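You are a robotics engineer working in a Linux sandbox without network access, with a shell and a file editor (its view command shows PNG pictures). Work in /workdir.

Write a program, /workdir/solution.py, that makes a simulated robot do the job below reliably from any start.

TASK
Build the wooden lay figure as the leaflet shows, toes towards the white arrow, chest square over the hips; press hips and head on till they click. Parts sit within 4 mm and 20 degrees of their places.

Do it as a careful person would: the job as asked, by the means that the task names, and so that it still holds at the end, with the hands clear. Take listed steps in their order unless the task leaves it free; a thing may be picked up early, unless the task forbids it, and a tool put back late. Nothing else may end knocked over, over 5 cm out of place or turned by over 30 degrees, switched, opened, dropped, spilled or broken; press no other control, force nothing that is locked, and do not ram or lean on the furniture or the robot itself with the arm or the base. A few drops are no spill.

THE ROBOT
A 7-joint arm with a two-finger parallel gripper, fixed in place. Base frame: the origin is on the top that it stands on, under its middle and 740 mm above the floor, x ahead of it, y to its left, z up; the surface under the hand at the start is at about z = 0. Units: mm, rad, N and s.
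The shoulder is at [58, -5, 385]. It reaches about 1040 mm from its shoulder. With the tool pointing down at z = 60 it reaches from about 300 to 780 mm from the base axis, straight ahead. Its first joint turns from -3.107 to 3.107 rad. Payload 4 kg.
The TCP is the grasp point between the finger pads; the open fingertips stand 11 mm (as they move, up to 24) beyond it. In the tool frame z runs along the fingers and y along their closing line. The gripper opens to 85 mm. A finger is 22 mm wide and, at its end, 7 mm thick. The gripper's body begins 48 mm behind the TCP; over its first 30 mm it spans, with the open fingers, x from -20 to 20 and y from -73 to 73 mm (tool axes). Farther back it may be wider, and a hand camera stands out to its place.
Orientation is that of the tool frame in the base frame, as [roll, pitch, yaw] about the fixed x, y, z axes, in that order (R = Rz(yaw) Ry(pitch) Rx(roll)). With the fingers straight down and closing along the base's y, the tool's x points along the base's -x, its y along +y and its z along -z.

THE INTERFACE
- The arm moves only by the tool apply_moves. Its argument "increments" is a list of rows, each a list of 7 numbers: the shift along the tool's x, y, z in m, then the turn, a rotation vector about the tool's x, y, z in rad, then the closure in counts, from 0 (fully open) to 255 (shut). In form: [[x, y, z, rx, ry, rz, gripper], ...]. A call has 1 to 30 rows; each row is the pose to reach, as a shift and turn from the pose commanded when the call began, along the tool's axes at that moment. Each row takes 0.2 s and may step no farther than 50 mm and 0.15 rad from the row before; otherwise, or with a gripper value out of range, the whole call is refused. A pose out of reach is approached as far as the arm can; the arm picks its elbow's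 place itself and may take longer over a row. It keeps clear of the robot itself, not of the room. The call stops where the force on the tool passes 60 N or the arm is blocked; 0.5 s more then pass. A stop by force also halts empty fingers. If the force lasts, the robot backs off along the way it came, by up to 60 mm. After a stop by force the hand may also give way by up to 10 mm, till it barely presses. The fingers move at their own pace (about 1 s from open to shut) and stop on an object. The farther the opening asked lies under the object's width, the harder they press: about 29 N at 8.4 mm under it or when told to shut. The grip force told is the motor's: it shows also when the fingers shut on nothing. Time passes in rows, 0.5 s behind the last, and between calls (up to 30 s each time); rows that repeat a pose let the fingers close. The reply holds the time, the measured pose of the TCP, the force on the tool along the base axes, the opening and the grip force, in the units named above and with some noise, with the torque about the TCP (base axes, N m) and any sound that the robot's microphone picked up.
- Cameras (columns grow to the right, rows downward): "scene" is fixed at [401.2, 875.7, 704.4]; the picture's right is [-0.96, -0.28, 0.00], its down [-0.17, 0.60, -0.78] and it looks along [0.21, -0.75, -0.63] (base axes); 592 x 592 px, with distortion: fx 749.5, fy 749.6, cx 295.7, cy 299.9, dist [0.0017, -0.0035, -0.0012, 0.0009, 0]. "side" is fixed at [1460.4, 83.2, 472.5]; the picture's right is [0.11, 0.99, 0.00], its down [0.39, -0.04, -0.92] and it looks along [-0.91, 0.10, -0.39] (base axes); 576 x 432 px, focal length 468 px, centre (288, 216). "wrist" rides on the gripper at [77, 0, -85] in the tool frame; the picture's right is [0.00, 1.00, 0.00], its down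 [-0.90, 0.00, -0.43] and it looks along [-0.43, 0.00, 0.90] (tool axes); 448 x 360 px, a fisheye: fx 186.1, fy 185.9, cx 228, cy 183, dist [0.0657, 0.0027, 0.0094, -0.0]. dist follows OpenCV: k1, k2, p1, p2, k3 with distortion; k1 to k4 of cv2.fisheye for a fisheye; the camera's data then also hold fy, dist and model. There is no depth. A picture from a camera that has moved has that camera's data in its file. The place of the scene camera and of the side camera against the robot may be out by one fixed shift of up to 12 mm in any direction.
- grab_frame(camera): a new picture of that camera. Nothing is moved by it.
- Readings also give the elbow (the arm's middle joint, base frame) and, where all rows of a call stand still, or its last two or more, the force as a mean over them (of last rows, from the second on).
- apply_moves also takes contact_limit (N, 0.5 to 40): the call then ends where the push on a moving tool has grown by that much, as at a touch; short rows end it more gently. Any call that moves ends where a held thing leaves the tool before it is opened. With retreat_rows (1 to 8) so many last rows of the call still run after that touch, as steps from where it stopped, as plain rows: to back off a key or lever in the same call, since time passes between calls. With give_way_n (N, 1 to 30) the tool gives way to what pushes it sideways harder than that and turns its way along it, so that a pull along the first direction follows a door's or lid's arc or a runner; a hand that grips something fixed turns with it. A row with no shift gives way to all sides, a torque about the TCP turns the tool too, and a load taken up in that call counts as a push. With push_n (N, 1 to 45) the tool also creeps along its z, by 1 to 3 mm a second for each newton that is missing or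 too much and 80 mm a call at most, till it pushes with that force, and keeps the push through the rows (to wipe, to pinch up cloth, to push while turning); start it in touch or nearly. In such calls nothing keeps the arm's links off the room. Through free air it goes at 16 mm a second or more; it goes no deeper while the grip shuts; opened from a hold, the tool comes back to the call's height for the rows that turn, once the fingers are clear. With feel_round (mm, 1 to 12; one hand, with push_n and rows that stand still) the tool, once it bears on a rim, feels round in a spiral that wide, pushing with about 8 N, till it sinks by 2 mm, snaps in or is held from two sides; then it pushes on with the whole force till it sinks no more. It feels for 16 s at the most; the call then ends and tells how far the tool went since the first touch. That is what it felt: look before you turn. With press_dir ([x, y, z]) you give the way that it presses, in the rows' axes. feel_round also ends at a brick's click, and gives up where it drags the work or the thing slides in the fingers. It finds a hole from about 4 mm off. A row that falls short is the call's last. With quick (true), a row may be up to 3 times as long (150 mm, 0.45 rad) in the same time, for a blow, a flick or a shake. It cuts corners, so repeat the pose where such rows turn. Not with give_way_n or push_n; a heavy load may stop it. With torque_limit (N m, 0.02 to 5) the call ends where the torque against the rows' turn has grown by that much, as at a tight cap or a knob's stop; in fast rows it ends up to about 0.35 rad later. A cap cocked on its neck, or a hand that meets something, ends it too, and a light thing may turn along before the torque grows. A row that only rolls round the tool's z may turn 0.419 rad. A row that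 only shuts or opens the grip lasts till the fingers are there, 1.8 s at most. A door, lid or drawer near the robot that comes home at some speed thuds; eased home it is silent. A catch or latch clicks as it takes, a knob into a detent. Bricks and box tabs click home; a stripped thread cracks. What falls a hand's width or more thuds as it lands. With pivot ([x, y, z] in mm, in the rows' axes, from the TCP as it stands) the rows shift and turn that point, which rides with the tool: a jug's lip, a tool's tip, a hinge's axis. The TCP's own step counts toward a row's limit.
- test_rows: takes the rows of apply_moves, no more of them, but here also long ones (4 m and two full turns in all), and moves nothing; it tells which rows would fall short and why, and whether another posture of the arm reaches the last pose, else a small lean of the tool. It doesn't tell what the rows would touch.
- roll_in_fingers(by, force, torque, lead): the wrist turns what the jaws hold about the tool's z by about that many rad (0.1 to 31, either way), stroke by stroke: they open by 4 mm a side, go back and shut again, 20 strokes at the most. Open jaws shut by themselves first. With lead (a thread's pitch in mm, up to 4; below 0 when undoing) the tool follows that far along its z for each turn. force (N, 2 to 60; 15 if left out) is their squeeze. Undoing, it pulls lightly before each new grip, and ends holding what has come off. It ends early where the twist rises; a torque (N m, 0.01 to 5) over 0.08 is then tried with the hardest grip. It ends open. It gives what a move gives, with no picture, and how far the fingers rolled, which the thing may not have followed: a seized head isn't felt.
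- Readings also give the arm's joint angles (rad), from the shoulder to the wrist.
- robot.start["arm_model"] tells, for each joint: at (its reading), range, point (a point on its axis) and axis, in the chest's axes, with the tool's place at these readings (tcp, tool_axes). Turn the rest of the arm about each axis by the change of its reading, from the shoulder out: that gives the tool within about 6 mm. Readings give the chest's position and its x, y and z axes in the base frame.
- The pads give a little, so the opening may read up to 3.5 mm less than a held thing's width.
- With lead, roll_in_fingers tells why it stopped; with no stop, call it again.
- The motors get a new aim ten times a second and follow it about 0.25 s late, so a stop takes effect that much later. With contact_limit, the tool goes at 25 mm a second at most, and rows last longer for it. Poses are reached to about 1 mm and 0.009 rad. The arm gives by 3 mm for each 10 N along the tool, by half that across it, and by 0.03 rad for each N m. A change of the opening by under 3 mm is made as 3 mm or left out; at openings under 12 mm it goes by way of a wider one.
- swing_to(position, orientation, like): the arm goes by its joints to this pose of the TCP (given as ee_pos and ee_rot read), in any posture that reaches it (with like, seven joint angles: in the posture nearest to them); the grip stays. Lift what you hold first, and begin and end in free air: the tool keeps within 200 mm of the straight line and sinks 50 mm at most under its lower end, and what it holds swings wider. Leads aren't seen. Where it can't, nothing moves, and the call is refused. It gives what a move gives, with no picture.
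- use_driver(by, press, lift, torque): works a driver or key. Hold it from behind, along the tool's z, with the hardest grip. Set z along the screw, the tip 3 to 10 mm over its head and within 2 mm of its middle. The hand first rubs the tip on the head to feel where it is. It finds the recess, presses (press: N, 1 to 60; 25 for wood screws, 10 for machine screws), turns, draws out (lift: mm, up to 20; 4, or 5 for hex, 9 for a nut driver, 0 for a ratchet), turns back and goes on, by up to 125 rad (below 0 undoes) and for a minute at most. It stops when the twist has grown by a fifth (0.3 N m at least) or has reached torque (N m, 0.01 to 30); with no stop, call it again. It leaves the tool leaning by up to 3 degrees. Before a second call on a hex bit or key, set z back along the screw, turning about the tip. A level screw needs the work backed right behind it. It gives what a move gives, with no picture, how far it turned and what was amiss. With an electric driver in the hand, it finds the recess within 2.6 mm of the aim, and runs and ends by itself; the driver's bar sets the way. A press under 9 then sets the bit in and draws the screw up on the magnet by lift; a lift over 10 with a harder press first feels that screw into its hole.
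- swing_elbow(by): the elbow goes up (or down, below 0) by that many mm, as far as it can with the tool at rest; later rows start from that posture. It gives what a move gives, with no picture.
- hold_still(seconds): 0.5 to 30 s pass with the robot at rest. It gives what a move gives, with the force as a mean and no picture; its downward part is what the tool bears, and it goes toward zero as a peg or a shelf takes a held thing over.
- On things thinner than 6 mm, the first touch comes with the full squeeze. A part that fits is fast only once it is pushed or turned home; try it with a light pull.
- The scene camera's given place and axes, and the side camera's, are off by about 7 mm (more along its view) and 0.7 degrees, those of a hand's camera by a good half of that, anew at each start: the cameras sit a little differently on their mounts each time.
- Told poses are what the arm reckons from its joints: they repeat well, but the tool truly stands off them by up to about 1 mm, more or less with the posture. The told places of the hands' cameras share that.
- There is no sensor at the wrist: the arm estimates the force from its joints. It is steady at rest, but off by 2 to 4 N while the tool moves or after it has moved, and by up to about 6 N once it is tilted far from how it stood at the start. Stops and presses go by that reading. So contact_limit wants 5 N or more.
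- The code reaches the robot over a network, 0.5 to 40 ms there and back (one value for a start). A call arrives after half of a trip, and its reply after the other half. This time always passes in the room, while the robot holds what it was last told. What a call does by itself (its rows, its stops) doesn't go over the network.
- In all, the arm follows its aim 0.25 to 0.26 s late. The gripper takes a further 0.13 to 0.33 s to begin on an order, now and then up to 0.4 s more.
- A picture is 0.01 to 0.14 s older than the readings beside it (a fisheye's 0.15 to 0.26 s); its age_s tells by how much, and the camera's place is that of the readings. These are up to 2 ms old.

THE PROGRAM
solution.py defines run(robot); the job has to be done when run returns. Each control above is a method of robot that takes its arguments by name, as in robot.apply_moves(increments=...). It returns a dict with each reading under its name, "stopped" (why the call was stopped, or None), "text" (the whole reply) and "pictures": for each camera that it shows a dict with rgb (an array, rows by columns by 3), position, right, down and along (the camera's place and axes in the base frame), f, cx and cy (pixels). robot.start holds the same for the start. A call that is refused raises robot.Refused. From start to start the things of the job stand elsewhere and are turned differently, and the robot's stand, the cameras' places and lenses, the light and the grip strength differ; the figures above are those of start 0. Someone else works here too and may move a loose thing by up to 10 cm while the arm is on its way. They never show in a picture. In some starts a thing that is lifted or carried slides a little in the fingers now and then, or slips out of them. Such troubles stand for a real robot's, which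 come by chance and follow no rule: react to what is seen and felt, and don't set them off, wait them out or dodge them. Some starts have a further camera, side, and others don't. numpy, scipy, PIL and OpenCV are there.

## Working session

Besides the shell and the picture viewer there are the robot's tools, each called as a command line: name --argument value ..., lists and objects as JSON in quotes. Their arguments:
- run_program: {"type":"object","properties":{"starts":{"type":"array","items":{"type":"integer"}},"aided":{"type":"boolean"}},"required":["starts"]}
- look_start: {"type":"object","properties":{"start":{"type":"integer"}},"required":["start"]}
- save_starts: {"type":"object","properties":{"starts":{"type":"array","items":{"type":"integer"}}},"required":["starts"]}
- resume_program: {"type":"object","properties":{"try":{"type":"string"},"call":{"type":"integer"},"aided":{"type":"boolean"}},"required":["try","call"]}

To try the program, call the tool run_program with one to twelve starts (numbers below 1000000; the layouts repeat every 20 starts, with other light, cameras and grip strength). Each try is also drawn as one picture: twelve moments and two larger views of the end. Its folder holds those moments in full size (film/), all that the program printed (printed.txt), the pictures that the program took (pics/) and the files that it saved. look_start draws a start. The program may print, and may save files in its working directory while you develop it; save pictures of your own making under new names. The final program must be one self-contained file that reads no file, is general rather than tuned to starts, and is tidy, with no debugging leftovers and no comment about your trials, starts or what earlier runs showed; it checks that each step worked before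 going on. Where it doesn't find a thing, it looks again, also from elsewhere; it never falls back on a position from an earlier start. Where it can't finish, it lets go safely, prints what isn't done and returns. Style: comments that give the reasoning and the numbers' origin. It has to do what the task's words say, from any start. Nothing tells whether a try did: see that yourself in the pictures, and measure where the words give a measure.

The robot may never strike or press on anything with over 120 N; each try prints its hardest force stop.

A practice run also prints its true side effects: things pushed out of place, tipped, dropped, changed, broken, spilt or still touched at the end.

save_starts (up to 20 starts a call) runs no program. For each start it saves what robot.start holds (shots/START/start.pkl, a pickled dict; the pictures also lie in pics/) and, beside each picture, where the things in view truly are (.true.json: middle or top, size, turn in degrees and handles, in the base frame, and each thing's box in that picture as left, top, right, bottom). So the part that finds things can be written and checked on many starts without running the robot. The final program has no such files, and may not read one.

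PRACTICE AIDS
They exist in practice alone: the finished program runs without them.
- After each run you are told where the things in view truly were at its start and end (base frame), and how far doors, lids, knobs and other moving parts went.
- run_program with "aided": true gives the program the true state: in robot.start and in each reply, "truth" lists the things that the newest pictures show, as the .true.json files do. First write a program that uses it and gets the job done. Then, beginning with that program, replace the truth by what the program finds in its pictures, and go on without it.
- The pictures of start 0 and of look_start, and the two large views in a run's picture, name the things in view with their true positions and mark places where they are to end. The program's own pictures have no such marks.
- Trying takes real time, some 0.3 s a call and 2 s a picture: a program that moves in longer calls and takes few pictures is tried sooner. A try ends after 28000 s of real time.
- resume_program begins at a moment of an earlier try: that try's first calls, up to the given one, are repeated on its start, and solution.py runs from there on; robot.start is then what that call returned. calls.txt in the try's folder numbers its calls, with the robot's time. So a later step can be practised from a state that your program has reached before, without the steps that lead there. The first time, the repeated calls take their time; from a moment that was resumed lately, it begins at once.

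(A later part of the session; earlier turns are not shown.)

```bash
cd /workdir; cat src/d_shape.py src/e_view.py
```

```text
# --------------------------------------------------------------------------
# Shapes of the things
# --------------------------------------------------------------------------

class Loft:
    """A solid through cross-sections along its own z axis.

    Each section is (z, half-width in x[, half-width in y[, middle in y]]); power 2 makes it
    an ellipse, a high power a rectangle.
    """

    def __init__(self, colour, sections, power=2.0, place=np.eye(4), sides=32):
        self.colour, self.power, self.place = colour, power, place
        self.sections = np.array([(list(s) + [s[1], 0][len(s) - 2:]) for s in sections], float)
        ends = self.sections[[0, -1]] * [1, 0.001, 0.001, 1]
        z, rx, ry, middle = np.vstack([ends[0], self.sections, ends[1]]).T[..., None]
        t = np.arange(sides) * 2 * np.pi / sides
        size = (np.abs(np.cos(t)) ** power + np.abs(np.sin(t)) ** power) ** (1 / power)
        mesh = np.stack([rx * np.cos(t) / size, ry * np.sin(t) / size + middle, z + 0 * t], -1)
        self.mesh = mesh = apply(place, mesh)
        self.middle = (mesh.min((0, 1)) + mesh.max((0, 1))) / 2
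        self.radius = np.linalg.norm(mesh - self.middle, axis=2).max()
        onward = np.roll(mesh, -1, 1)
        self.normals = unit(np.cross(onward[1:] - mesh[:-1], mesh[1:] - onward[:-1]))
        self.middles = (mesh[1:] + onward[:-1]) / 2
        # Every edge of the mesh, with the two faces that meet in it.
        index = np.arange(mesh.shape[0] * sides).reshape(-1, sides)
        self.edges = np.vstack([
            np.stack([index[1:-1], np.roll(index[1:-1], -1, 1), index[:-2], index[1:-1]], -1).reshape(-1, 4),
            np.stack([index[:-1], index[1:], np.roll(index[:-1], 1, 1), index[:-1]], -1).reshape(-1, 4)])

    def inside(self, points):
        x, y, z = np.moveaxis(apply(inv(self.place), points), -1, 0)
        heights = self.sections[:, 0]
        rx, ry, middle = (np.interp(z, heights, column) for column in self.sections.T[1:])
        hit = (z > heights[0]) & (z < heights[-1]) & (np.abs(x) < rx) & (np.abs(y - middle) < ry)
        hit[hit] = np.abs(x / rx)[hit] ** self.power + np.abs((y - middle) / ry)[hit] ** self.power < 1
        return hit

    def hides(self, eye, points, behind):
        """Whether the lines of sight to the points meet the solid; without behind, only before the points."""
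        rays = unit(points - eye)
        nearest = rays @ (self.middle - eye)
        close = np.linalg.norm(eye + nearest[:, None] * rays - self.middle, axis=1) < self.radius
        hit = np.zeros(len(points), bool)
        if close.any():
            depth = nearest[close, None] + span(-self.radius, self.radius, max(2.5, self.radius / 30))
            met = self.inside(eye + depth[..., None] * rays[close, None]) & (depth > 0)
            if not behind:
                met &= depth < np.linalg.norm(points[close] - eye, axis=1)[:, None] - 1.5
            hit[close] = met.any(1)
        return hit

    def outline(self, eye, step):
        """Points of the outline as seen from eye, about step rad apart, with their outward normals."""
        normals, corners = self.normals.reshape(-1, 3), self.mesh.reshape(-1, 3)
        facing = np.sum(normals * (eye - self.middles.reshape(-1, 3)), 1) > 0
        a, b, left, right = self.edges[facing[self.edges[:, 2]] != facing[self.edges[:, 3]]].T
        length = np.concatenate([[0], np.cumsum(angle(corners[a] - eye, corners[b] - eye))])
        along = np.interp(np.arange(step / 2, length[-1], step), length, np.arange(len(length)))
        i = along.astype(int)
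        edge = corners[b[i]] - corners[a[i]]
        points = corners[a[i]] + (along - i)[:, None] * edge
        out = unit(np.cross(edge, points - eye))
        return points, out * np.sign(np.sum(out * (normals[left[i]] + normals[right[i]]), 1))[:, None]

    def surface(self, step):
        """Points all over the solid, about step mm apart."""
        mesh = self.mesh
        for axis in (0, 1):
            mesh = np.moveaxis(np.concatenate([mesh, mesh[:, :1]], 1) if axis else mesh, axis, 0)
            mesh = np.concatenate([np.linspace(a, b, int(np.linalg.norm(b - a, axis=-1).max() / step * 2) + 2)
                                   for a, b in zip(mesh, mesh[1:])])
        points = mesh.reshape(-1, 3)
        return points[np.unique(np.round(points / step), axis=0, return_index=True)[1]]


class Shape:
    """A rigid thing made of lofts; holes are (mouth, outward direction), marks are flat painted lofts."""

    def __init__(self, lofts, holes=(), marks=(), step=2.0):
        self.lofts, self.holes, self.marks = lofts, holes, marks
        self.points = np.vstack([loft.surface(step) for loft in lofts])
        corners = np.vstack([loft.mesh.reshape(-1, 3) for loft in lofts])
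        self.hull = corners[ConvexHull(corners).vertices]
        self.middle = (corners.min(0) + corners.max(0)) / 2
        self.radius = np.linalg.norm(corners - self.middle, axis=1).max()

    def inside(self, points):
        return np.any([loft.inside(points) for loft in self.lofts], 0)

    def hides(self, eye, points, behind=True):
        return np.any([loft.hides(eye, points, behind) for loft in self.lofts], 0)


def block(colour, low, high):
    half, middle = np.subtract(high, low) / 2, np.add(high, low) / 2
    return Loft(colour, [(-half[2], *half[:2]), (half[2], *half[:2])], 200, shift(middle), sides=8)


def rod(low, high, x=0.0, y=0.0):
    return Loft("steel", [(low, 1.2), (low + 1, 1.8), (high - 1, 1.8), (high, 1.2)], place=shift([x, y, 0]), sides=12)


# All sizes were measured on calibrated close-ups. A part's frame is the one that it has in the
# standing figure: z up along its bore or pin, the toes towards -y, the origin where it seats.
BORE = 2.4                          # radius of the holes
LEG_X, SHOULDER_X = 12.4, 21.0      # from the figure's middle to a leg rod and to a shoulder hole
BOARD_TOP, DISC_TOP, ROD_TOP = 9.0, 25.0, 150.0
BOARD_HALF = np.array([320.0, 135.0])
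FORWARD, OUTWARD = axes(Z, -Y), axes(Z, X)
SHAPES = {
    "shin": Shape([Loft("light", [(0, 7.2), (6, 7.4), (17.3, 6.2), (33.7, 8.3), (41, 9.1), (62, 7.2)]),
                   Loft("light", [(7, 7.5, 5.9, 5.9), (29.5, 7.2, 2.4, 2.4)], 10, FORWARD)],
                  [(62 * Z, Z), (0 * Z, -Z)]),
    "thigh": Shape([Loft("dark", [(0, 5.8), (5, 7.7)]),
                    Loft("light", [(5, 7.7), (9.4, 8), (22, 9.1), (39.5, 11), (49.8, 10.4), (56, 7.9)])],
                   [(56 * Z, Z)]),
    "hips": Shape([Loft("light", [(0, 23.1, 14.1), (4.5, 26.1, 15.7), (14.8, 25.8, 15.1), (27.7, 18.7, 10.7)], 2.7),
                   rod(27, 102)], [(x * X, -Z) for x in (-LEG_X, LEG_X)]),
    "ball": Shape([Loft("dark", [(0, 8.7), (4.2, 12.1), (8, 13), (11.8, 12.1), (16, 8.7)])],
                  [(16 * Z, Z), (0 * Z, -Z)]),
    "chest": Shape([Loft("light", [(0, 18.3, 10.8), (13.3, 22.8, 13.8), (33.5, 28.4, 17.3), (50, 28.4, 17.2)], 2.6)],
                   [(x * X + 50 * Z, Z) for x in (-SHOULDER_X, 0, SHOULDER_X)] + [(0 * Z, -Z)]),
    "arm": Shape([Loft("light", [(-93.8, 2.6), (-88.2, 5.5), (-79.4, 5.6), (-73.5, 4.2), (-52.5, 6.2), (-46.3, 5.4),
                                 (-12.6, 7.3), (0, 6)], place=shift(17.3 * X)),
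                  Loft("dark", [(-5.5, 4.7, 4.7, 5.7), (-4, 5.7, 5.7, 5.7), (15.6, 5.7, 5.7, 5.7), (21.5, 4.7, 3.4, 3.4)],
                       6, OUTWARD),
                  rod(-22, 0.5)]),
    "head": Shape([Loft("light", [(0, 5.8), (7.8, 6.1), (9.7, 7.7), (15.4, 11.7), (26.7, 14.1), (34.1, 13.3),
                                  (39.9, 9.6), (43, 4.2)])], [(0 * Z, -Z)]),
    # The stand, the board and the leaflet have their origins on the table.
    "stand": Shape([Loft("black", [(BOARD_TOP, 55), (21.2, 55), (DISC_TOP, 50)], sides=96),
                    rod(DISC_TOP - 1, ROD_TOP, -LEG_X), rod(DISC_TOP - 1, ROD_TOP, LEG_X)],
                   marks=[Loft("white", [(35.3, 12.8, 0.15), (48.5, 0.1, 0.15)], 200, shift(DISC_TOP * Z) @ FORWARD, 8)],
                   step=2.5),
    "board": Shape([block("grey", [*-BOARD_HALF, BOARD_TOP - 1], [*BOARD_HALF, BOARD_TOP])], step=50),
    # On the board: a T-shaped holder and the pins on which the parts may be kept.
    "holder": Shape([block("light", [239, 61, BOARD_TOP], [261, 79, 87]), block("light", [220, 60, 87], [280, 80, 109])],
                    step=4),
    "pins": Shape([rod(BOARD_TOP, BOARD_TOP + height, x, y) for x, y, height in
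                   [(-250, 70, 22), (-140, -60, 22), (140, 70, 22), (140, -60, 22),
                    (-140 - LEG_X, 60, 8), (-140 + LEG_X, 60, 8), (250, -60, 8)]]),
    # A wedge; its origin is the middle of its front edge.
    "leaflet": Shape([Loft("white", [(0, 210, 96, 96), (265, 210, 2, 141)], 200, sides=8)], step=12),
}
PARTS = {"shin": 2, "thigh": 2, "hips": 1, "ball": 1, "chest": 1, "arm": 2, "head": 1}


# --------------------------------------------------------------------------
# Pictures, and fitting shapes to them
# --------------------------------------------------------------------------

# The wrist camera's told place in the tool frame.
MOUNT = axes([-0.9026, 0, -0.4304], [-0.4304, 0, 0.9026], [76.85, 0, -84.66])


class Mounting:
    """How a camera truly sits against its told place; all its pictures share this."""

    def __init__(self):
        self.error = np.eye(4)


class View:
    """One picture. For the wrist camera, width is the hand's opening, since the hand shows in it."""

    def __init__(self, picture, mounting, width=None):
        self.rgb, self.mounting, self.width = np.ascontiguousarray(picture["rgb"]), mounting, width
        told = np.column_stack([picture[name] for name in ("right", "down", "along")])
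        self.told = frame(Rotation.from_matrix(told).as_matrix(), picture["position"])
        self.tool = self.told @ inv(MOUNT)
        self.focal = np.array([picture["f"], picture.get("fy", picture["f"])], float)
        self.centre = np.array([picture["cx"], picture["cy"]], float)
        self.fisheye = picture.get("model") == "fisheye"
        self.lens = np.array(picture.get("dist", np.zeros(5)), float)
        self.field = None
        lab = cv2.cvtColor(self.rgb.astype(np.float32) / 255, cv2.COLOR_RGB2Lab)
        # Shading changes lightness more than colour, so colour counts double.
        self.lab = cv2.GaussianBlur(lab, (0, 0), 0.6) * np.float32([1, 2, 2])

    @property
    def pose(self):
        return self.told @ self.mounting.error

    @property
    def eye(self):
        return self.pose[:3, 3]

    def pixels(self, local):
        """Where points given in the camera's frame show in the picture."""
        k, flat = self.lens, np.linalg.norm(local[..., :2], axis=-1, keepdims=True) + 1e-9
        if self.fisheye:
            t = np.arctan2(flat, local[..., 2:])
            xy = local[..., :2] / flat * t * (1 + t ** 2 * (k[0] + t ** 2 * (k[1] + t ** 2 * (k[2] + t ** 2 * k[3]))))
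        else:
            xy = local[..., :2] / np.maximum(local[..., 2:], 1e-3)
            r2 = np.minimum(np.sum(xy ** 2, -1, keepdims=True), 1)
            xy = xy * (1 + r2 * (k[0] + r2 * k[1]) + 2 * (xy @ k[[3, 2]])[..., None]) + r2 * k[[3, 2]]
        return xy * self.focal + self.centre

    def project(self, points):
        return self.pixels(apply(inv(self.pose), points))

    def shows(self, points, border=3):
        """Whether the points lie in the picture and are not behind the hand."""
        uv = self.project(points)
        seen = ((uv > border) & (uv < np.array(self.rgb.shape[1::-1]) - 1 - border)).all(-1)
        if self.fisheye:
            seen &= np.linalg.norm(uv - self.centre, axis=-1) < 0.48 * self.rgb.shape[1] - border
        if self.width is not None:
            seen[seen] = ~behind_hand(apply(inv(self.tool), self.eye), apply(inv(self.tool), points[seen]), self.width)
        return seen

    def open_field(self):
        """A mask of the pixels that show the room, not the lens's rim or the hand."""
        if self.field is None:
            self.field = np.ones(self.rgb.shape[:2], np.uint8)
            if self.fisheye:
                self.field[:] = 0
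                cv2.circle(self.field, tuple(map(int, self.centre)), int(0.48 * self.rgb.shape[1]), 1, -1)
            if self.width is not None:
                for low, high in hand_boxes(self.width)[:10]:
                    uv = self.project(apply(self.tool, box_points(low - 2, high + 2, 15)))
                    cv2.fillConvexPoly(self.field, cv2.convexHull(uv.astype(np.int32)), 0)
            self.field = self.field > 0
        return self.field

    def sample(self, image, uv):
        """The image's values at a two-dimensional array of pixel places."""
        uv = uv.astype(np.float32)
        return cv2.remap(image, uv[..., 0], uv[..., 1], cv2.INTER_LINEAR, borderMode=cv2.BORDER_REPLICATE)

    def find_edges(self, uv, normals, reach):
        """For each line through uv along its normal: how far off the best edge lies (px), and its strength."""
        offsets = np.arange(-reach - 1, reach + 1.1, 0.5)
        lines = uv[:, None] + offsets[:, None] * normals[:, None]
        aside = 0.7 * normals[:, None, ::-1] * [1, -1]
        colour = (self.sample(self.lab, lines + aside) + self.sample(self.lab, lines - aside)) / 2
        slope, offsets = np.linalg.norm(colour[:, 2:] - colour[:, :-2], axis=2), offsets[1:-1]
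        peak = (slope[:, 1:-1] >= slope[:, :-2]) & (slope[:, 1:-1] > slope[:, 2:])
        worth = peak * np.sqrt(slope[:, 1:-1]) * np.exp(-(offsets[1:-1] / reach) ** 2)
        rows, best = np.arange(len(uv)), worth.argmax(1) + 1
        before, top, after = (slope[rows, best + i] for i in (-1, 0, 1))
        fine = np.clip(0.5 * (before - after) / np.minimum(before - 2 * top + after, -1e-6), -1, 1)
        return offsets[best] + 0.5 * fine, top * (worth.max(1) > 0)

    def find_hole(self, uv, radius, reach):
        """The middle of the dark spot of about this radius (px) within reach of uv, or None."""
        half = int(reach + 3 * radius + 3)
        middle = np.round(uv)
        around = grid(*[np.arange(-half, half + 1)] * 2)[:, ::-1].reshape(2 * half + 1, -1, 2)
        red = self.sample(self.rgb[..., 0], middle + around).astype(np.float32)
        size = 2 * int(1.5 * radius + 1.5) + 1
        filled = cv2.morphologyEx(red, cv2.MORPH_CLOSE, cv2.getStructuringElement(cv2.MORPH_ELLIPSE, (size, size)))
        dark = (filled - red) / (filled + 10)
        score = cv2.GaussianBlur(dark, (0, 0), radius / 2) * (np.linalg.norm(around, axis=2) < reach + 1)
        best = np.unravel_index(score.argmax(), score.shape)
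        if score[best] < 0.28:
            return None
        weight = np.maximum(dark - 0.3 * dark[best], 0) * (np.linalg.norm(around - around[best], axis=2) < radius + 2.5)
        return middle + np.tensordot(weight, around, 2) / weight.sum()


def behind_hand(eye, points, width):
    """Whether the fingers or the palm lie between eye and the points (all in the tool frame)."""
    boxes = hand_boxes(width)[:10] + [[-1.0], [1.0]]
    rays = points - eye
    rays = np.where(np.abs(rays) < 1e-6, 1e-6, rays)
    ends = (boxes - eye)[None] / rays[:, None, None]
    enter, leave = ends.min(2).max(2), ends.max(2).min(2)
    return ((enter < leave) & (enter < 1) & (leave > 0)).any(1)


class Body:
    """A shape at a pose."""

    def __init__(self, kind, pose):
        self.kind, self.shape, self.pose = kind, SHAPES[kind], pose

    @property
    def middle(self):
        return apply(self.pose, self.shape.middle)

    def cloud(self):
        return apply(self.pose, self.shape.points)

    def hides(self, eye, points, behind=True):
        back = inv(self.pose)
        return self.shape.hides(apply(back, eye), apply(back, points), behind)

    def outline(self, view, others=(), spacing=2.0):
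        """The visible outline in a picture: points, outward normals, and each point's colour."""
        eye, found = apply(inv(self.pose), view.eye), []
        for loft in list(self.shape.lofts) + list(self.shape.marks):
            points, normals = loft.outline(eye, spacing / view.focal[0])
            # Wood in front of the same wood gives no edge to speak of; steel and paint always do.
            free = ~self.shape.hides(eye, points + 0.8 * normals, loft.colour in ("light", "dark"))
            found.append((points[free], normals[free], np.full(free.sum(), loft.colour)))
        points, normals, colours = map(np.concatenate, zip(*found))
        points, normals = apply(self.pose, points), normals @ self.pose[:3, :3].T
        seen = view.shows(points)
        for other in others:
            if other is not self:
                seen[seen] = ~other.hides(view.eye, points[seen] + normals[seen], other.kind in PARTS)
        return points[seen], normals[seen], colours[seen]

    def measure(self, view, others, reach):
        """Compare the body with a picture.

        Gives rows of (point, direction in the picture, miss along it in px, weight), and the
        share of the outline that has an edge within a pixel.
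        """
        points, normals, colours = self.outline(view, others)
        if len(points) < 8:
            return np.zeros((0, 7)), (0, 0)
        uv = view.project(points)
        across = unit(view.project(points + 0.1 * normals) - uv)
        miss, strength = view.find_edges(uv, across, reach)
        # Neighbouring points err alike (shading, a slightly wrong shape), so each counts for little.
        weight = np.clip((strength - 1.5) / 6, 0, 1) * np.where(colours == "steel", 0.6, 1.0)
        rows = [np.column_stack([points, across, miss, weight])]
        wood = colours != "steel"
        tally = np.sum((np.abs(miss) < 1) * np.clip((strength - 1) / 3, 0, 1) * wood), wood.sum()
        for mouth, outward in self.shape.holes:
            mouth, outward = apply(self.pose, [mouth]), self.pose[:3, :3] @ outward
            radius = BORE * view.focal[0] / np.linalg.norm(view.eye - mouth)
            rim = mouth + outward + 4 * np.vstack([self.pose[:3, :2].T, -self.pose[:3, :2].T])
            if (radius < 1.4 or angle(outward, view.eye - mouth[0]) > 1.05 or not view.shows(rim).all()
                    or any(other.hides(view.eye, rim, False).any() for other in [self, *others])):
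                continue
            spot = view.find_hole(view.project(mouth[0]), radius, reach)
            if spot is not None:
                rows.append(np.column_stack([mouth[[0, 0]], np.eye(2), spot - view.project(mouth[0]), [30, 30]]))
        return np.vstack(rows), tally


def pixel_slopes(view, rows):
    """How the measured direction of each row changes as its point moves (px per mm, base axes)."""
    uv = view.project(rows[:, :3])
    return np.column_stack([np.sum((view.project(rows[:, :3] + 0.05 * e) - uv) * rows[:, 3:5], 1) / 0.05
                            for e in np.eye(3)])


def fit(bodies, views, others=(), reaches=(6, 4, 3, 2, 2), doubt=(10, 0.3), hold=None, mounting=None):
    """Move the bodies till their outlines and holes agree with the pictures.

    doubt (mm, rad) is how far off the present poses may be. hold(body) may give further rows
    (slopes against the body's shift and turn, and the miss), such as that it rests on the table.
    With a mounting, that camera's error is fitted too. Gives each body's share of matched outline.
    """
    first = [body.pose for body in bodies]
    size = 6 * len(bodies) + 6
    for reach in reaches:
        slopes, misses, weights, tallies = [np.zeros((0, size))], [[]], [[]], np.zeros((len(bodies), 2))
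        for i, body in enumerate(bodies):
            for view in views:
                rows, tally = body.measure(view, others, reach)
                tallies[i] += tally
                g = pixel_slopes(view, rows)
                J = np.zeros((len(rows), size))
                J[:, 6 * i:6 * i + 6] = np.hstack([g, np.cross(rows[:, :3] - body.middle, g)])
                if view.mounting is mounting:
                    R = view.pose[:3, :3]
                    J[:, -6:] = -np.hstack([g @ R, np.cross(rows[:, :3] - view.eye, g) @ R])
                slopes.append(J), misses.append(rows[:, 5]), weights.append(rows[:, 6])
        J, miss, weight = map(np.concatenate, (slopes, misses, weights))
        A, b = np.zeros((size, size)), np.zeros(size)
        for i, body in enumerate(bodies):
            own = slice(6 * i, 6 * i + 6)
            back = np.concatenate([apply(first[i], body.shape.middle) - body.middle, rotvec(first[i] @ inv(body.pose))])
            rows = np.column_stack([np.eye(6), back]) / np.repeat(doubt, 3)[:, None]
            if hold:
                rows = np.vstack([rows, hold(body)])
            A[own, own], b[own] = rows[:, :6].T @ rows[:, :6], rows[:, :6].T @ rows[:, 6]
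        A[-6:, -6:] = np.diag(np.repeat([5.0, 0.01], 3) ** -2)
        step = np.zeros(size)
        for scale in np.geomspace(reach, max(0.5, reach / 5), 6):
            w = weight / (1 + ((miss - J @ step) / scale) ** 2) ** 2
            step = np.linalg.solve(A + J.T @ (J * w[:, None]), b + J.T @ (miss * w))
        for body, move in zip(bodies, step.reshape(-1, 6)):
            body.pose = shift(move[:3]) @ turn(move[3:], body.middle) @ body.pose
        if mounting:
            mounting.error = mounting.error @ shift(step[-6:-3]) @ turn(step[-3:])
    return tallies[:, 0] / np.maximum(tallies[:, 1], 1)
```

```bash
cd /workdir; cat src/f_room.py src/g_drive.py src/h_find.py src/k_job.py
```

```text
# --------------------------------------------------------------------------
# Keeping clear, and moving
# --------------------------------------------------------------------------

CUBE = grid([0, 1], [0, 1], [0, 1])


class Room:
    """What stands on the table, as clouds of points, and how far the robot is from it."""

    def __init__(self, kinematics):
        self.kin = kinematics
        # The robot's own mounting plate and mast.
        self.clouds = {"robot": np.vstack([box_points([-105, -175, 0], [115, 210, 105], 20),
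                                           box_points([-95, 135, 105], [-45, 185, 900], 25)])}
        self.board = None

    def ground(self, points, rim=0.0):
        """Height of the board or the table under the points; rim widens the board."""
        points = np.asarray(points, float)
        if self.board is None:
            return np.full(points.shape[:-1], BOARD_TOP)
        local = apply(inv(self.board.pose), points)[..., :2]
        return np.where((np.abs(local) < BOARD_HALF + rim).all(-1), BOARD_TOP, 0.0)

    def points(self, skip=()):
        return np.vstack([cloud for name, cloud in self.clouds.items() if name not in skip])

    @staticmethod
    def gap(poses, boxes, points, enough=20.0, too_close=-np.inf):
        """Least distance (up to enough) of boxes that ride with the poses from the points."""
        least = enough
        low, high = boxes[:, 0].min(0) - enough, boxes[:, 1].max(0) + enough
        for T in np.reshape(poses, (-1, 4, 4)):
            local = (points - T[:3, 3]) @ T[:3, :3]
            local = local[((local > low) & (local < high)).all(1)]
            if len(local):
                least = min(least, box_gap(local, boxes).min())
            if least < too_close:
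                break
        return least

    def floor_gap(self, poses, boxes):
        """Least height of the boxes' corners over the board or the table."""
        corners = boxes[:, None, 0] + CUBE * (boxes[:, None, 1] - boxes[:, None, 0])
        corners = corners.reshape(-1, 3)
        poses = np.reshape(poses, (-1, 4, 4))
        corners = corners @ poses[:, :3, :3].transpose(0, 2, 1) + poses[:, None, :3, 3]
        return (corners[..., 2] - self.ground(corners, 2.0)).min()

    def arm_gap(self, q, points):
        """Least distance of the links, taken as 100 mm thick, from the points and the table."""
        T, joints, _ = self.kin.forward(q)
        chain = np.concatenate([joints[:, [3, 5]], (T[:, :3, 3] - 175 * T[:, :3, 2])[:, None]], 1)
        spots = np.concatenate([chain[:, i] + s * (chain[:, i + 1] - chain[:, i])
                                for i in (0, 1) for s in np.linspace(0, 1, 8)])
        return min(cKDTree(points).query(spots)[0].min(), spots[:, 2].min() - BOARD_TOP) - 50


def closure_for(width):
    """The closure in counts that gives this opening: 0 is 85 mm, 255 is shut."""
    return int(np.clip(round((85.1 - width) / 0.332), 0, 255))


class Driver:
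    """Moves the arm clear of what the room holds, works the fingers and takes pictures."""

    CLEAR = 10.0  # mm kept round the hand and its load on the way between places

    def __init__(self, robot):
        self.robot, self.reading = robot, robot.start
        self.kin = Kinematics(robot.start)
        self.room = Room(self.kin)
        self.mountings = {camera: Mounting() for camera in ("wrist", "scene", "side")}
        self.closure = 0
        self.load = np.zeros((0, 2, 3))  # boxes round the held part, in the tool frame
        self.drift = np.eye(4)

    @property
    def joints(self):
        return np.array(self.reading["joint angles"], float)

    @property
    def width(self):
        return float(self.reading["gripper_width"])

    @property
    def tool(self):
        """The tool's pose. The camera's told place is the finer reading, so the last picture trims it."""
        turned = Rotation.from_euler("xyz", self.reading["ee_rot"]).as_matrix()
        return frame(turned, self.reading["ee_pos"]) @ self.drift

    def boxes(self):
        return np.concatenate([hand_boxes(self.width), self.load])

    def rest(self, seconds=0.5):
        self.reading = self.robot.hold_still(seconds=seconds)

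    def look(self, camera="wrist"):
        """A picture, after a rest that is longer than a picture's age."""
        self.rest()
        picture = self.robot.grab_frame(camera=camera)["pictures"][camera]
        if camera != "wrist":
            return View(picture, self.mountings[camera])
        view = View(picture, self.mountings[camera], self.width)
        self.drift = self.drift @ inv(self.tool) @ view.tool
        return view

    def grip(self, width):
        self.closure = closure_for(width)
        self.reading = self.robot.apply_moves(increments=[[0, 0, 0, 0, 0, 0, self.closure]])

    def glide(self, goal, step=30.0, settle=0, **options):
        """A straight move with rows of at most step mm; tells whether something stopped it."""
        way = inv(self.tool) @ goal
        along, about = way[:3, 3], rotvec(way)
        count = int(np.clip(np.ceil(max(np.linalg.norm(along) / step, np.linalg.norm(about) / 0.12)), 1, 30 - settle))
        shares = [*(np.arange(count) + 1) / count] + [1.0] * settle
        rows = [[*map(float, np.concatenate([s * along / 1000, s * about])), self.closure] for s in shares]
        self.reading = self.robot.apply_moves(increments=rows, **options)
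        return self.reading["stopped"] is not None

    def track(self, q, poses):
        """The postures that follow the poses from q on, or None where the arm can't."""
        postures = []
        for goal in poses:
            found, arrived = self.kin.solve(goal, q)
            if not arrived[0] or np.abs(found[0] - q).max() > 1.0:
                return None
            q = found[0]
            postures.append(q)
        return np.array(postures)

    def free(self, a, b, points, margin):
        """Whether the swing from posture a to b is clear."""
        ends = self.kin.forward([a, (a + b) / 2, b])[0]
        way = np.linalg.norm(np.diff(ends[:, :3, 3], axis=0), axis=1).sum()
        q = np.linspace(a, b, int(max(way / 12, np.abs(a - b).max() / 0.08)) + 2)
        poses, boxes = self.kin.forward(q)[0], self.boxes()
        return (self.room.floor_gap(poses, boxes) > margin and self.room.arm_gap(q, points) > margin
                and self.room.gap(poses, boxes, points, margin + 1, margin) > margin)

    def route(self, goal):
        """Postures to swing through to reach the posture goal: straight, or over what is in the way."""
        points, ends = self.room.points(), np.array([self.joints, goal])
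        poses = self.kin.forward(ends)[0]
        # An end that is itself close to something sets the margin for the leg that touches it.
        margins = [min(self.CLEAR, 0.7 * min(self.room.gap(T, self.boxes(), points), self.room.floor_gap(T, self.boxes())))
                   for T in poses]
        if margins[1] < 1.0:
            return None
        if min(margins) > 0.6 * self.CLEAR and self.free(*ends, points, min(margins)):
            return [goal]
        for height in sorted({*(poses[:, 2, 3].max() + 40, poses[:, 2, 3].min() + 60), 200, 290, 380, 470}):
            legs = [self.climb(q, T, height, points, margin) for q, T, margin in zip(ends, poses, margins)]
            if all(legs) and self.free(legs[0][-1], legs[1][-1], points, min(self.CLEAR, 1.4 * max(margins))):
                return legs[0][1:] + legs[1][::-1]
        return None

    def climb(self, q, T, height, points, margin):
        """A clear way from posture q up to a TCP height: straight up, or drawn in towards the robot."""
        rise = height - T[2, 3]
        if rise < 5:
            return [q]
        inward = -unit(T[:3, 3] * [1, 1, 0])
        for way in (Z, Z + 0.6 * inward, Z - 0.5 * T[:3, 2], Z - 0.6 * inward):
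            top = self.track(q, [shift(way / way[2] * rise * s) @ T for s in (0.33, 0.67, 1)])
            if top is not None and self.free(q, top[-1], points, margin):
                return [q, top[-1]]
        return None

    def swing(self, route):
        """Swing through the postures, in steps short enough for the robot's limits on a swing's path."""
        for goal in route:
            begin = self.joints
            if np.abs(goal - begin).max() < 0.004:
                continue
            for count in range(int(np.ceil(np.abs(goal - begin).max() / 1.3)), 30):
                q = np.linspace(begin, goal, 2 * count + 1)
                spots = self.kin.forward(q)[0][:, :3, 3]
                bow = spots[1::2] - (spots[:-1:2] + spots[2::2]) / 2
                if np.linalg.norm(bow, axis=1).max() < 100 and bow[:, 2].min() > -30:
                    break
            for posture, T in zip(q[2::2], self.kin.forward(q[2::2])[0]):
                try:
                    self.reading = self.robot.swing_to(
                        position=T[:3, 3].tolist(), like=posture.tolist(),
                        orientation=Rotation.from_matrix(T[:3, :3]).as_euler("xyz").tolist())
                except self.robot.Refused as refusal:
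                    raise Trouble(f"the robot refused a swing ({refusal})") from None
                if self.reading["stopped"] or np.linalg.norm(self.tool[:3, 3] - T[:3, 3]) > 10:
                    raise Trouble(f"a swing ended early ({self.reading['stopped']})")

    def effort(self, q, begin=None):
        """What speaks against postures: the way there and their nearness to the joints' ends."""
        way = np.abs(q - (self.joints if begin is None else begin)) @ [1.5, 1.5, 0.7, 1, 0.6, 0.8, 0.4]
        return 0.3 * way + 2 * self.kin.strain(q) + 0.25 * np.abs(q[..., 2])

    def go_to_any(self, choices, tries=12):
        """Swing to the best of the (cost, tool pose) choices that is clear and in reach; tells if one was."""
        points, boxes, found = self.room.points(), self.boxes(), []
        for cost, T in sorted(choices, key=lambda choice: choice[0]):
            if len(found) >= tries or (found and cost > min(found)[0]):
                break
            if self.room.floor_gap(T, boxes) > self.CLEAR and self.room.gap(T, boxes, points) > self.CLEAR:
                q = self.kin.postures(T)
                if len(q):
                    efforts = self.effort(q)
                    found.append((cost + efforts.min(), q[efforts.argmin()].tolist()))
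        for _, q in sorted(found):
            route = self.route(np.array(q))
            if route:
                self.swing(route)
                return True
        return False


# --------------------------------------------------------------------------
# Finding things in pictures
# --------------------------------------------------------------------------

def log_colour(view, blur):
    return np.log(cv2.GaussianBlur(view.rgb.astype(np.float32), (0, 0), blur) + 8)


def on_picture(view, image, points):
    """The image's values where the points show; NaN outside the picture and where the hand is."""
    uv = view.project(points)
    cols, rows = np.moveaxis(np.round(uv).astype(int), -1, 0)
    height, width = image.shape[:2]
    inside = (cols >= 0) & (cols < width) & (rows >= 0) & (rows < height)
    cols, rows = cols * inside, rows * inside
    values = image[rows, cols].astype(np.float32)
    values[~(inside & view.open_field()[rows, cols])] = np.nan
    return values


def find_board(views):
    """The grey board: the rectangle of its size along whose edges the table outside is redder than the inside."""
    cell = 6.0
    size, (long, wide) = 330, np.round(BOARD_HALF / cell).astype(int)
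    ticks = (np.arange(size) - size // 2) * cell
    centre = np.array([450.0, 0.0])  # the field covers all that the arm reaches ahead of it
    flat = grid(ticks, ticks).reshape(size, size, 2)
    points = np.dstack([flat + centre, np.full((size, size), BOARD_TOP)])
    maps = [on_picture(view, log_colour(view, 1.0) @ np.float32([1, 0, -1]), points) for view in views]
    best = (-np.inf, None)
    for yaw in np.arange(0, np.pi, 0.04):
        source = (flat @ turn(Z * yaw)[:2, :2].T / cell + size // 2).astype(np.float32)
        score = 0
        for red in maps:
            red = cv2.remap(red, source[..., 1], source[..., 0], cv2.INTER_NEAREST, borderValue=np.nan)
            for axis, reach, length in ((0, long, wide), (1, wide, long)):
                rise = np.clip(np.nan_to_num(np.roll(red, -2, axis) - np.roll(red, 2, axis)), -0.25, 0.25)
                rise = ndimage.uniform_filter1d(rise, 2 * length, 1 - axis) * np.sqrt(length)
                score = score + np.roll(rise, -reach, axis) - np.roll(rise, reach, axis)
        spot = np.unravel_index(score.argmax(), score.shape)
        if score[spot] > best[0]:
            best = (score[spot], shift([*centre, 0]) @ turn(Z * yaw) @ shift([*flat[spot], 0]))
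    return Body("board", best[1])


def find_stand(views, board):
    """The stand: a dark disc on the board, with a white arrow 40 mm from its middle."""
    xs, ys = (np.arange(-half, half, 2.0) for half in BOARD_HALF)
    points = apply(board.pose, grid(xs, ys, [DISC_TOP])).reshape(len(xs), len(ys), 3)
    maps = np.array([on_picture(view, log_colour(view, 0.5)[..., 2], points) for view in views])
    maps -= np.nanmedian(maps, (1, 2), keepdims=True)
    light = np.nansum(maps, 0) / np.maximum(np.isfinite(maps).sum(0), 1)
    radius = 2 * np.linalg.norm(grid(*[np.arange(-35, 36)] * 2), axis=1).reshape(71, 71)
    disc, ring = radius < 52, (radius > 60) & (radius < 70)
    darker = cv2.filter2D(np.clip(light, -0.7, 0.2), -1, ring / ring.sum() - disc / disc.sum())
    white = ndimage.gaussian_filter(light, 2) - ndimage.median_filter(light, 21)
    yaws = np.arange(0, 2 * np.pi, 0.05)
    scores = np.array([darker + 0.5 * np.roll(white, np.round(20 * heading(yaw + np.pi / 2)[:2]).astype(int), (0, 1))
                       for yaw in yaws])[:, 27:-27, 27:-27]
    k, i, j = np.unravel_index(scores.argmax(), scores.shape)
    return Body("stand", board.pose @ shift([xs[i + 27], ys[j + 27], 0]) @ turn(Z * yaws[k]))


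def orient_board(views, board):
    """Turn the board's frame so that the wooden holder stands where its shape has it."""
    def match(pose):
        return fit([Body("holder", pose)], views, reaches=(6, 4, 2), doubt=(5, 0.01))[0]
    board.pose = max(board.pose, board.pose @ turn(Z * np.pi), key=match)


def level(height):
    """A hold for fit: the body stands upright with its origin at this height."""
    def rows(body):
        lean = np.cross(body.pose[:3, 2], Z)
        return np.array([[0, 0, 1, 0, 0, 0, height - body.pose[2, 3]],
                         [0, 0, 0, 300, 0, 0, 300 * lean[0]], [0, 0, 0, 0, 300, 0, 300 * lean[1]]]) * 3
    return rows


def find_leaflet(views, board):
    """The leaflet behind the board: the leaning sheet whose margin is whiter than what lies round it."""
    rim = np.vstack([grid(np.linspace(-200, 200, 9), [0]), grid([-210, 210], np.linspace(0.05, 0.9, 5)),
                     grid(np.linspace(-200, 200, 5), [1])])
    out = np.column_stack([np.trunc(rim[:, 0] / 210), np.trunc(2 * rim[:, 1] - 1)])
    face = np.array([X, [0, 139, 265]])
    blues = [log_colour(view, 0.8)[..., 2] for view in views]
    best, places = np.array([0, 220, 0]), grid(np.arange(-300, 301, 15), np.arange(-100, 121, 10), np.arange(-0.5, 0.51, 0.05))
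    for reach in (14.0, 6.0):
        places = best + places
        score = 0
        cos, sin = np.cos(places[:, 2:]), np.sin(places[:, 2:])
        sides = []
        for side in (-reach, reach):
            x, y, z = ((rim + side * out * [1, 1 / 300]) @ face).T
            sides.append(apply(board.pose, np.stack([places[:, :1] + cos * x - sin * y,
                                                     places[:, 1:2] + sin * x + cos * y, z + 0 * cos], -1)))
        for view, blue in zip(views, blues):
            step = on_picture(view, blue, sides[0]) - on_picture(view, blue, sides[1])
            score = score + np.clip(np.nan_to_num(step), -0.5, 0.5).sum(1)
        best, places = places[score.argmax()], grid(np.arange(-20, 21, 4), np.arange(-16, 17, 4), np.arange(-0.08, 0.081, 0.016))
    return Body("leaflet", board.pose @ shift([*best[:2], 0]) @ turn(Z * best[2]))


# --------------------------------------------------------------------------
# The job
# --------------------------------------------------------------------------

def camera_poses(eye, target, rolls=12, dips=(0.0, 0.25, 0.5)):
    """Tool poses that put the wrist camera at eye and show target, clear of the fingers.

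    A dip shows the target that far above the picture's middle. Gives (dip, pose) pairs.
    """
    straight = axes(X if abs(unit(target - eye)[0]) < 0.9 else Y, target - eye, eye)
    return [(dip, straight @ turn(Z * roll) @ turn(-X * dip) @ inv(MOUNT))
            for roll in np.arange(rolls) * 2 * np.pi / rolls for dip in dips]


class Survey:
    """Looks the table over: the board, the stand, what is in the way, and the camera's own mounting."""

    def __init__(self, driver):
        self.driver, self.room = driver, driver.room
        self.views = []

    def view_from(self, eye, target, prefer=None):
        """Take a picture of target from eye, or from as near to eye as the arm gets."""
        for nearer in (0, 50, 110):
            moved = eye + nearer * (0.3 * Z - unit(eye * [1, 1, 0]))
            choices = [(0.5 * abs(dip - 0.3) + 0.3 * angle(T[:3, 2], -Z) + (prefer(T) if prefer else 0), T)
                       for dip, T in camera_poses(moved, target)]
            if self.driver.go_to_any(choices):
                self.views.append(self.driver.look())
                return self.views[-1]
        return None

    def find_board(self):
        driver, room = self.driver, self.room
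        # Till the leaflet is found, nothing below its height of 265 mm counts as free.
        room.clouds["unseen"] = grid(span(150, 1000, 15), span(-600, 900, 15), [268])
        driver.glide(shift(Z * max(0, 335 - driver.tool[2, 3])) @ driver.tool)
        self.views.append(driver.look())
        self.scene = driver.look("scene")
        board = find_board([self.scene, *self.views])
        for x in (-130, 130):
            self.view_from(apply(board.pose, [x, 0, 430]), apply(board.pose, [x / 2, 0, 0]))
        board = find_board([self.scene, *self.views])
        wrist = driver.mountings["wrist"]
        fit([board], self.views, reaches=(8, 6, 4, 3), hold=level(0), mounting=wrist)
        orient_board(self.views, board)
        self.stand = find_stand(self.views[1:], board)
        fit([self.stand, board], self.views, reaches=(4, 3, 2), hold=level(0), mounting=wrist)
        self.board = room.board = board
        self.leaflet = find_leaflet([self.scene, *self.views], board)
        del room.clouds["unseen"]
        # Till the parts and the cloth are found, nothing below their height counts as free.
        room.clouds["unseen"] = apply(board.pose, grid(span(-650, 650, 15), span(-250, 350, 15), [115]))
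        self.note_fixtures()

    def note_fixtures(self):
        self.holder, self.pins = Body("holder", self.board.pose), Body("pins", self.board.pose)
        for body in (self.holder, self.pins, self.stand, self.leaflet):
            self.room.clouds[body.kind] = body.cloud()

    def calibrate(self):
        """See the stand from four sides, the hand rolled and tilted differently each time."""
        middle, wrist = apply(self.stand.pose, 60 * Z), self.driver.mountings["wrist"]
        for k in range(4):
            side = self.stand.pose[:3, :3] @ heading(np.pi / 4 + k * np.pi / 2)
            self.view_from(middle + 120 * side + 180 * Z, middle, lambda T: 1.5 * angle(T[:3, 0], side))
        fit([self.stand, self.board], self.views, hold=level(0), mounting=wrist)

    def overview(self):
        """Pictures from 280 mm up, in two rows along the board and 30 mm past its ends."""
        for x, y in [(x, 105) for x in np.linspace(350, -350, 5)] + [(x, -125) for x in np.linspace(-350, 350, 5)]:
            self.view_from(apply(self.board.pose, [x, y, 285]), apply(self.board.pose, [0.85 * x, 0.6 * y, 0]))
        fit([self.stand, self.board], self.views, reaches=(3, 2, 2), hold=level(0), mounting=self.driver.mountings["wrist"])
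        self.note_fixtures()
```

```bash
cd /workdir; cat w/dev_hook.py w/explore3.py w/viz.py w/tr.py w/mont.py; ls runs/005_start0 runs/005_start0/* | head -60; python3 -c "
import json;print(json.dumps(json.load(open('shots/0/pics/000_scene.true.json')))[:2500])" 2>/dev/null || ls shots/0 shots/0/pics
```

```text
import pickle, time, traceback, zlib
class Rec:
    def __init__(s,robot): s.r=robot; s.start=robot.start; s.Refused=robot.Refused; s.pics=[]; s.last=robot.start; s.n=0; s.log=[]; s.t=0
    def __getattr__(s,name):
        f=getattr(s.r,name)
        def g(**k):
            s.n+=1; t=time.time()
            r=f(**k); s.t+=time.time()-t
            if name=='grab_frame':
                s.pics.append((s.n,k['camera'],r['pictures'][k['camera']],s.last['gripper_width']))
            elif 'ee_pos' in r: s.last=r
            s.log.append((s.n,name,k,r.get('text'),r.get('truth')))
            return r
        return g
def run(robot):
    robot=Rec(robot); t=time.time()
    d=Driver(robot); s=Survey(d)
    try:
        s.find_board(); s.calibrate(); s.overview()
        robot.grab_frame(camera='scene')
        E=d.mountings['wrist'].error
        print(len(s.views),s.stand.pose[:3,3].round(2),np.degrees(rotvec(s.stand.pose)).round(2),E[:3,3].round(2),(rotvec(E)*1000).round(1),round(time.time()-t),round(robot.t))
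    finally:
        pickle.dump(dict(pics=robot.pics,log=robot.log,E=d.mountings['wrist'].error,board=s.board.pose,stand=s.stand.pose,leaflet=s.leaflet.pose),open('log.pkl','wb'))
from core import *
from mont import *
from tr import start,truth
import pickle,time
np.set_printoptions(suppress=True,precision=2,linewidth=170)
def draw(b,w,others=(),size=130,s=3,at=None):
    bs=b if isinstance(b,list) else [b]
    c=w.project(bs[0].middle if at is None else at); o=np.round(c)-size//2
    im=cv2.warpAffine(w.rgb[...,::-1].copy(),np.float32([[s,0,-o[0]*s],[0,s,-o[1]*s]]),(int(size*s),int(size*s)),flags=cv2.INTER_CUBIC)
    for b in bs:
      for u in (w.project(b.outline(w,others)[0])-o)*s: cv2.circle(im,tuple(np.round(u*8).astype(int)),5,(255,0,0),-1,cv2.LINE_AA,3)
    return im
def full(bs,w,s=1,others=()):
    im=cv2.resize(w.rgb[...,::-1],None,fx=s,fy=s,interpolation=cv2.INTER_CUBIC)
    for b in bs:
      for u in (w.project(b.outline(w,others)[0])+.5)*s-.5: cv2.circle(im,tuple(np.round(u*8).astype(int)),5,(255,0,0),-1,cv2.LINE_AA,3)
    return im
STAND={0:(562,96,135),11:(415,420,90),15:(465,370,90),17:(465,270,90)}
import json,glob,pickle,numpy as np
def truth(s):
    T=[]
    for f in sorted(glob.glob(f'/workdir/shots/{s}/pics/*.true.json')):
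        for t in json.load(open(f))['things']:
            if not any(u['name']==t['name'] and u['centre']==t['centre'] for u in T): T.append(t)
    return T
def start(s): return pickle.load(open(f'/workdir/shots/{s}/start.pkl','rb'))
import cv2,sys,numpy as np
def mont(files,out,cols,scale=1,labels=None):
    ims=[cv2.imread(f) if isinstance(f,str) else f for f in files]
    ims=[cv2.resize(i,None,fx=scale,fy=scale,interpolation=cv2.INTER_CUBIC) for i in ims]
    h=max(i.shape[0] for i in ims); w=max(i.shape[1] for i in ims)
    rows=(len(ims)+cols-1)//cols
    M=np.zeros((rows*h,cols*w,3),np.uint8)
    for k,i in enumerate(ims):
        r,c=divmod(k,cols); M[r*h:r*h+i.shape[0],c*w:c*w+i.shape[1]]=i
        if labels: cv2.putText(M,str(labels[k]),(c*w+5,r*h+20),0,0.6,(0,0,255),2)
    cv2.imwrite(out,M)
runs/005_start0/calls.txt
runs/005_start0/film.png
runs/005_start0/log.pkl
runs/005_start0/printed.txt
runs/005_start0/solution.py

runs/005_start0:
calls.txt
film
film.png
log.pkl
pics
printed.txt
solution.py

runs/005_start0/film:
00_0s.png
01_10s.png
02_18s.png
03_33s.png
04_40s.png
05_51s.png
06_56s.png
07_67s.png
08_74s.png
09_88s.png
10_93s.png
11_95s.png

runs/005_start0/pics:
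000_scene.json
000_scene.png
000_side.json
000_side.png
000_wrist.json
000_wrist.png
003_wrist.json
003_wrist.png
005_scene.json
005_scene.png
010_wrist.json
010_wrist.png
016_wrist.json
016_wrist.png
020_wrist.json
020_wrist.png
031_wrist.json
031_wrist.png
035_wrist.json
035_wrist.png
039_wrist.json
039_wrist.png
043_wrist.json
043_wrist.png
046_wrist.json
046_wrist.png
050_wrist.json
050_wrist.png
055_wrist.json
055_wrist.png
{"time_s": 0.0, "things": [{"name": "figure shin", "centre": [659.0, -14.0, 40.0], "size": [18.0, 39.0, 62.0], "yaw": 5.0, "tilt": 0, "foot_top_z": [9.0, 71.0], "box": [288, 239, 302, 279]}, {"name": "figure thigh", "centre": [731.0, 9.0, 37.0], "size": [22.0, 22.0, 56.0], "yaw": 80.0, "tilt": 0, "foot_top_z": [9.0, 65.0], "box": [238, 238, 253, 274]}, {"name": "figure shin", "centre": [359.0, 139.0, 40.0], "size": [18.0, 39.0, 62.0], "yaw": -128.0, "tilt": 0, "foot_top_z": [9.0, 71.0], "box": [476, 336, 500, 387]}, {"name": "figure thigh", "centre": [474.0, 167.0, 37.0], "size": [22.0, 22.0, 56.0], "yaw": 123.0, "tilt": 0, "foot_top_z": [9.0, 65.0], "box": [387, 340, 405, 380]}, {"name": "figure waist ball", "centre": [709.0, -70.0, 17.0], "size": [27.0, 27.0, 16.0], "yaw": -115.0, "tilt": 0, "foot_top_z": [9.0, 25.0], "box": [267, 234, 284, 249]}, {"name": "figure chest", "centre": [677.0, 147.0, 34.0], "size": [58.0, 35.0, 50.0], "yaw": 24.0, "tilt": 0, "foot_top_z": [9.0, 59.0], "box": [227, 301, 270, 341]}, {"name": "figure arm", "centre": [543.0, 395.0, 6.0], "size": [31.0, 14.0, 106.0], "yaw": -155.0, "tilt": 89, "foot_top_z": [-2.0, 15.0], "box": [271, 464, 310, 550]}, {"name": "figure arm", "centre": [517.0, 310.0, 15.0], "size": [31.0, 14.0, 106.0], "yaw": -48.0, "tilt": 89, "foot_top_z": [6.0, 24.0], "box": [288, 424, 380, 463]}, {"name":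 "figure hips", "centre": [877.0, 12.0, 15.0], "size": [52.0, 31.0, 102.0], "yaw": 58.0, "tilt": 105, "foot_top_z": [-14.0, 44.0], "box": [140, 246, 188, 272]}, {"name": "figure head", "centre": [335.0, 343.0, 14.0], "size": [28.0, 28.0, 43.0], "yaw": -179.0, "tilt": 96, "foot_top_z": [-5.0, 34.0], "box": [476, 489, 503, 532]}, {"name": "lay figure leaflet", "centre": [383.0, -112.0, 133.0], "size": [420.0, 193.0, 265.0], "yaw": 138.0, "tilt": 0, "foot_top_z": [0.0, 265.0], "box": [356, 52, 596, 375]}, {"name": "yellow t-shirt", "centre": [789.0, -344.0, 32.0], "corners": [[806.0, -224.0, 4.0], [716.0, -270.0, 11.0], [743.0, -460.0, 12.0], [852.0, -435.0, 6.0]], "top_z": 108.0, "own_corners": [[718.0, -294.0, 2.0], [786.0, -335.0, 1.0], [753.0, -447.0, 1.0], [801.0, -251.0, 1.0]], "lies_open": 0.21, "neck": [833.0, -427.0, 2.0], "box": [234, 108, 329, 193]}]}
```

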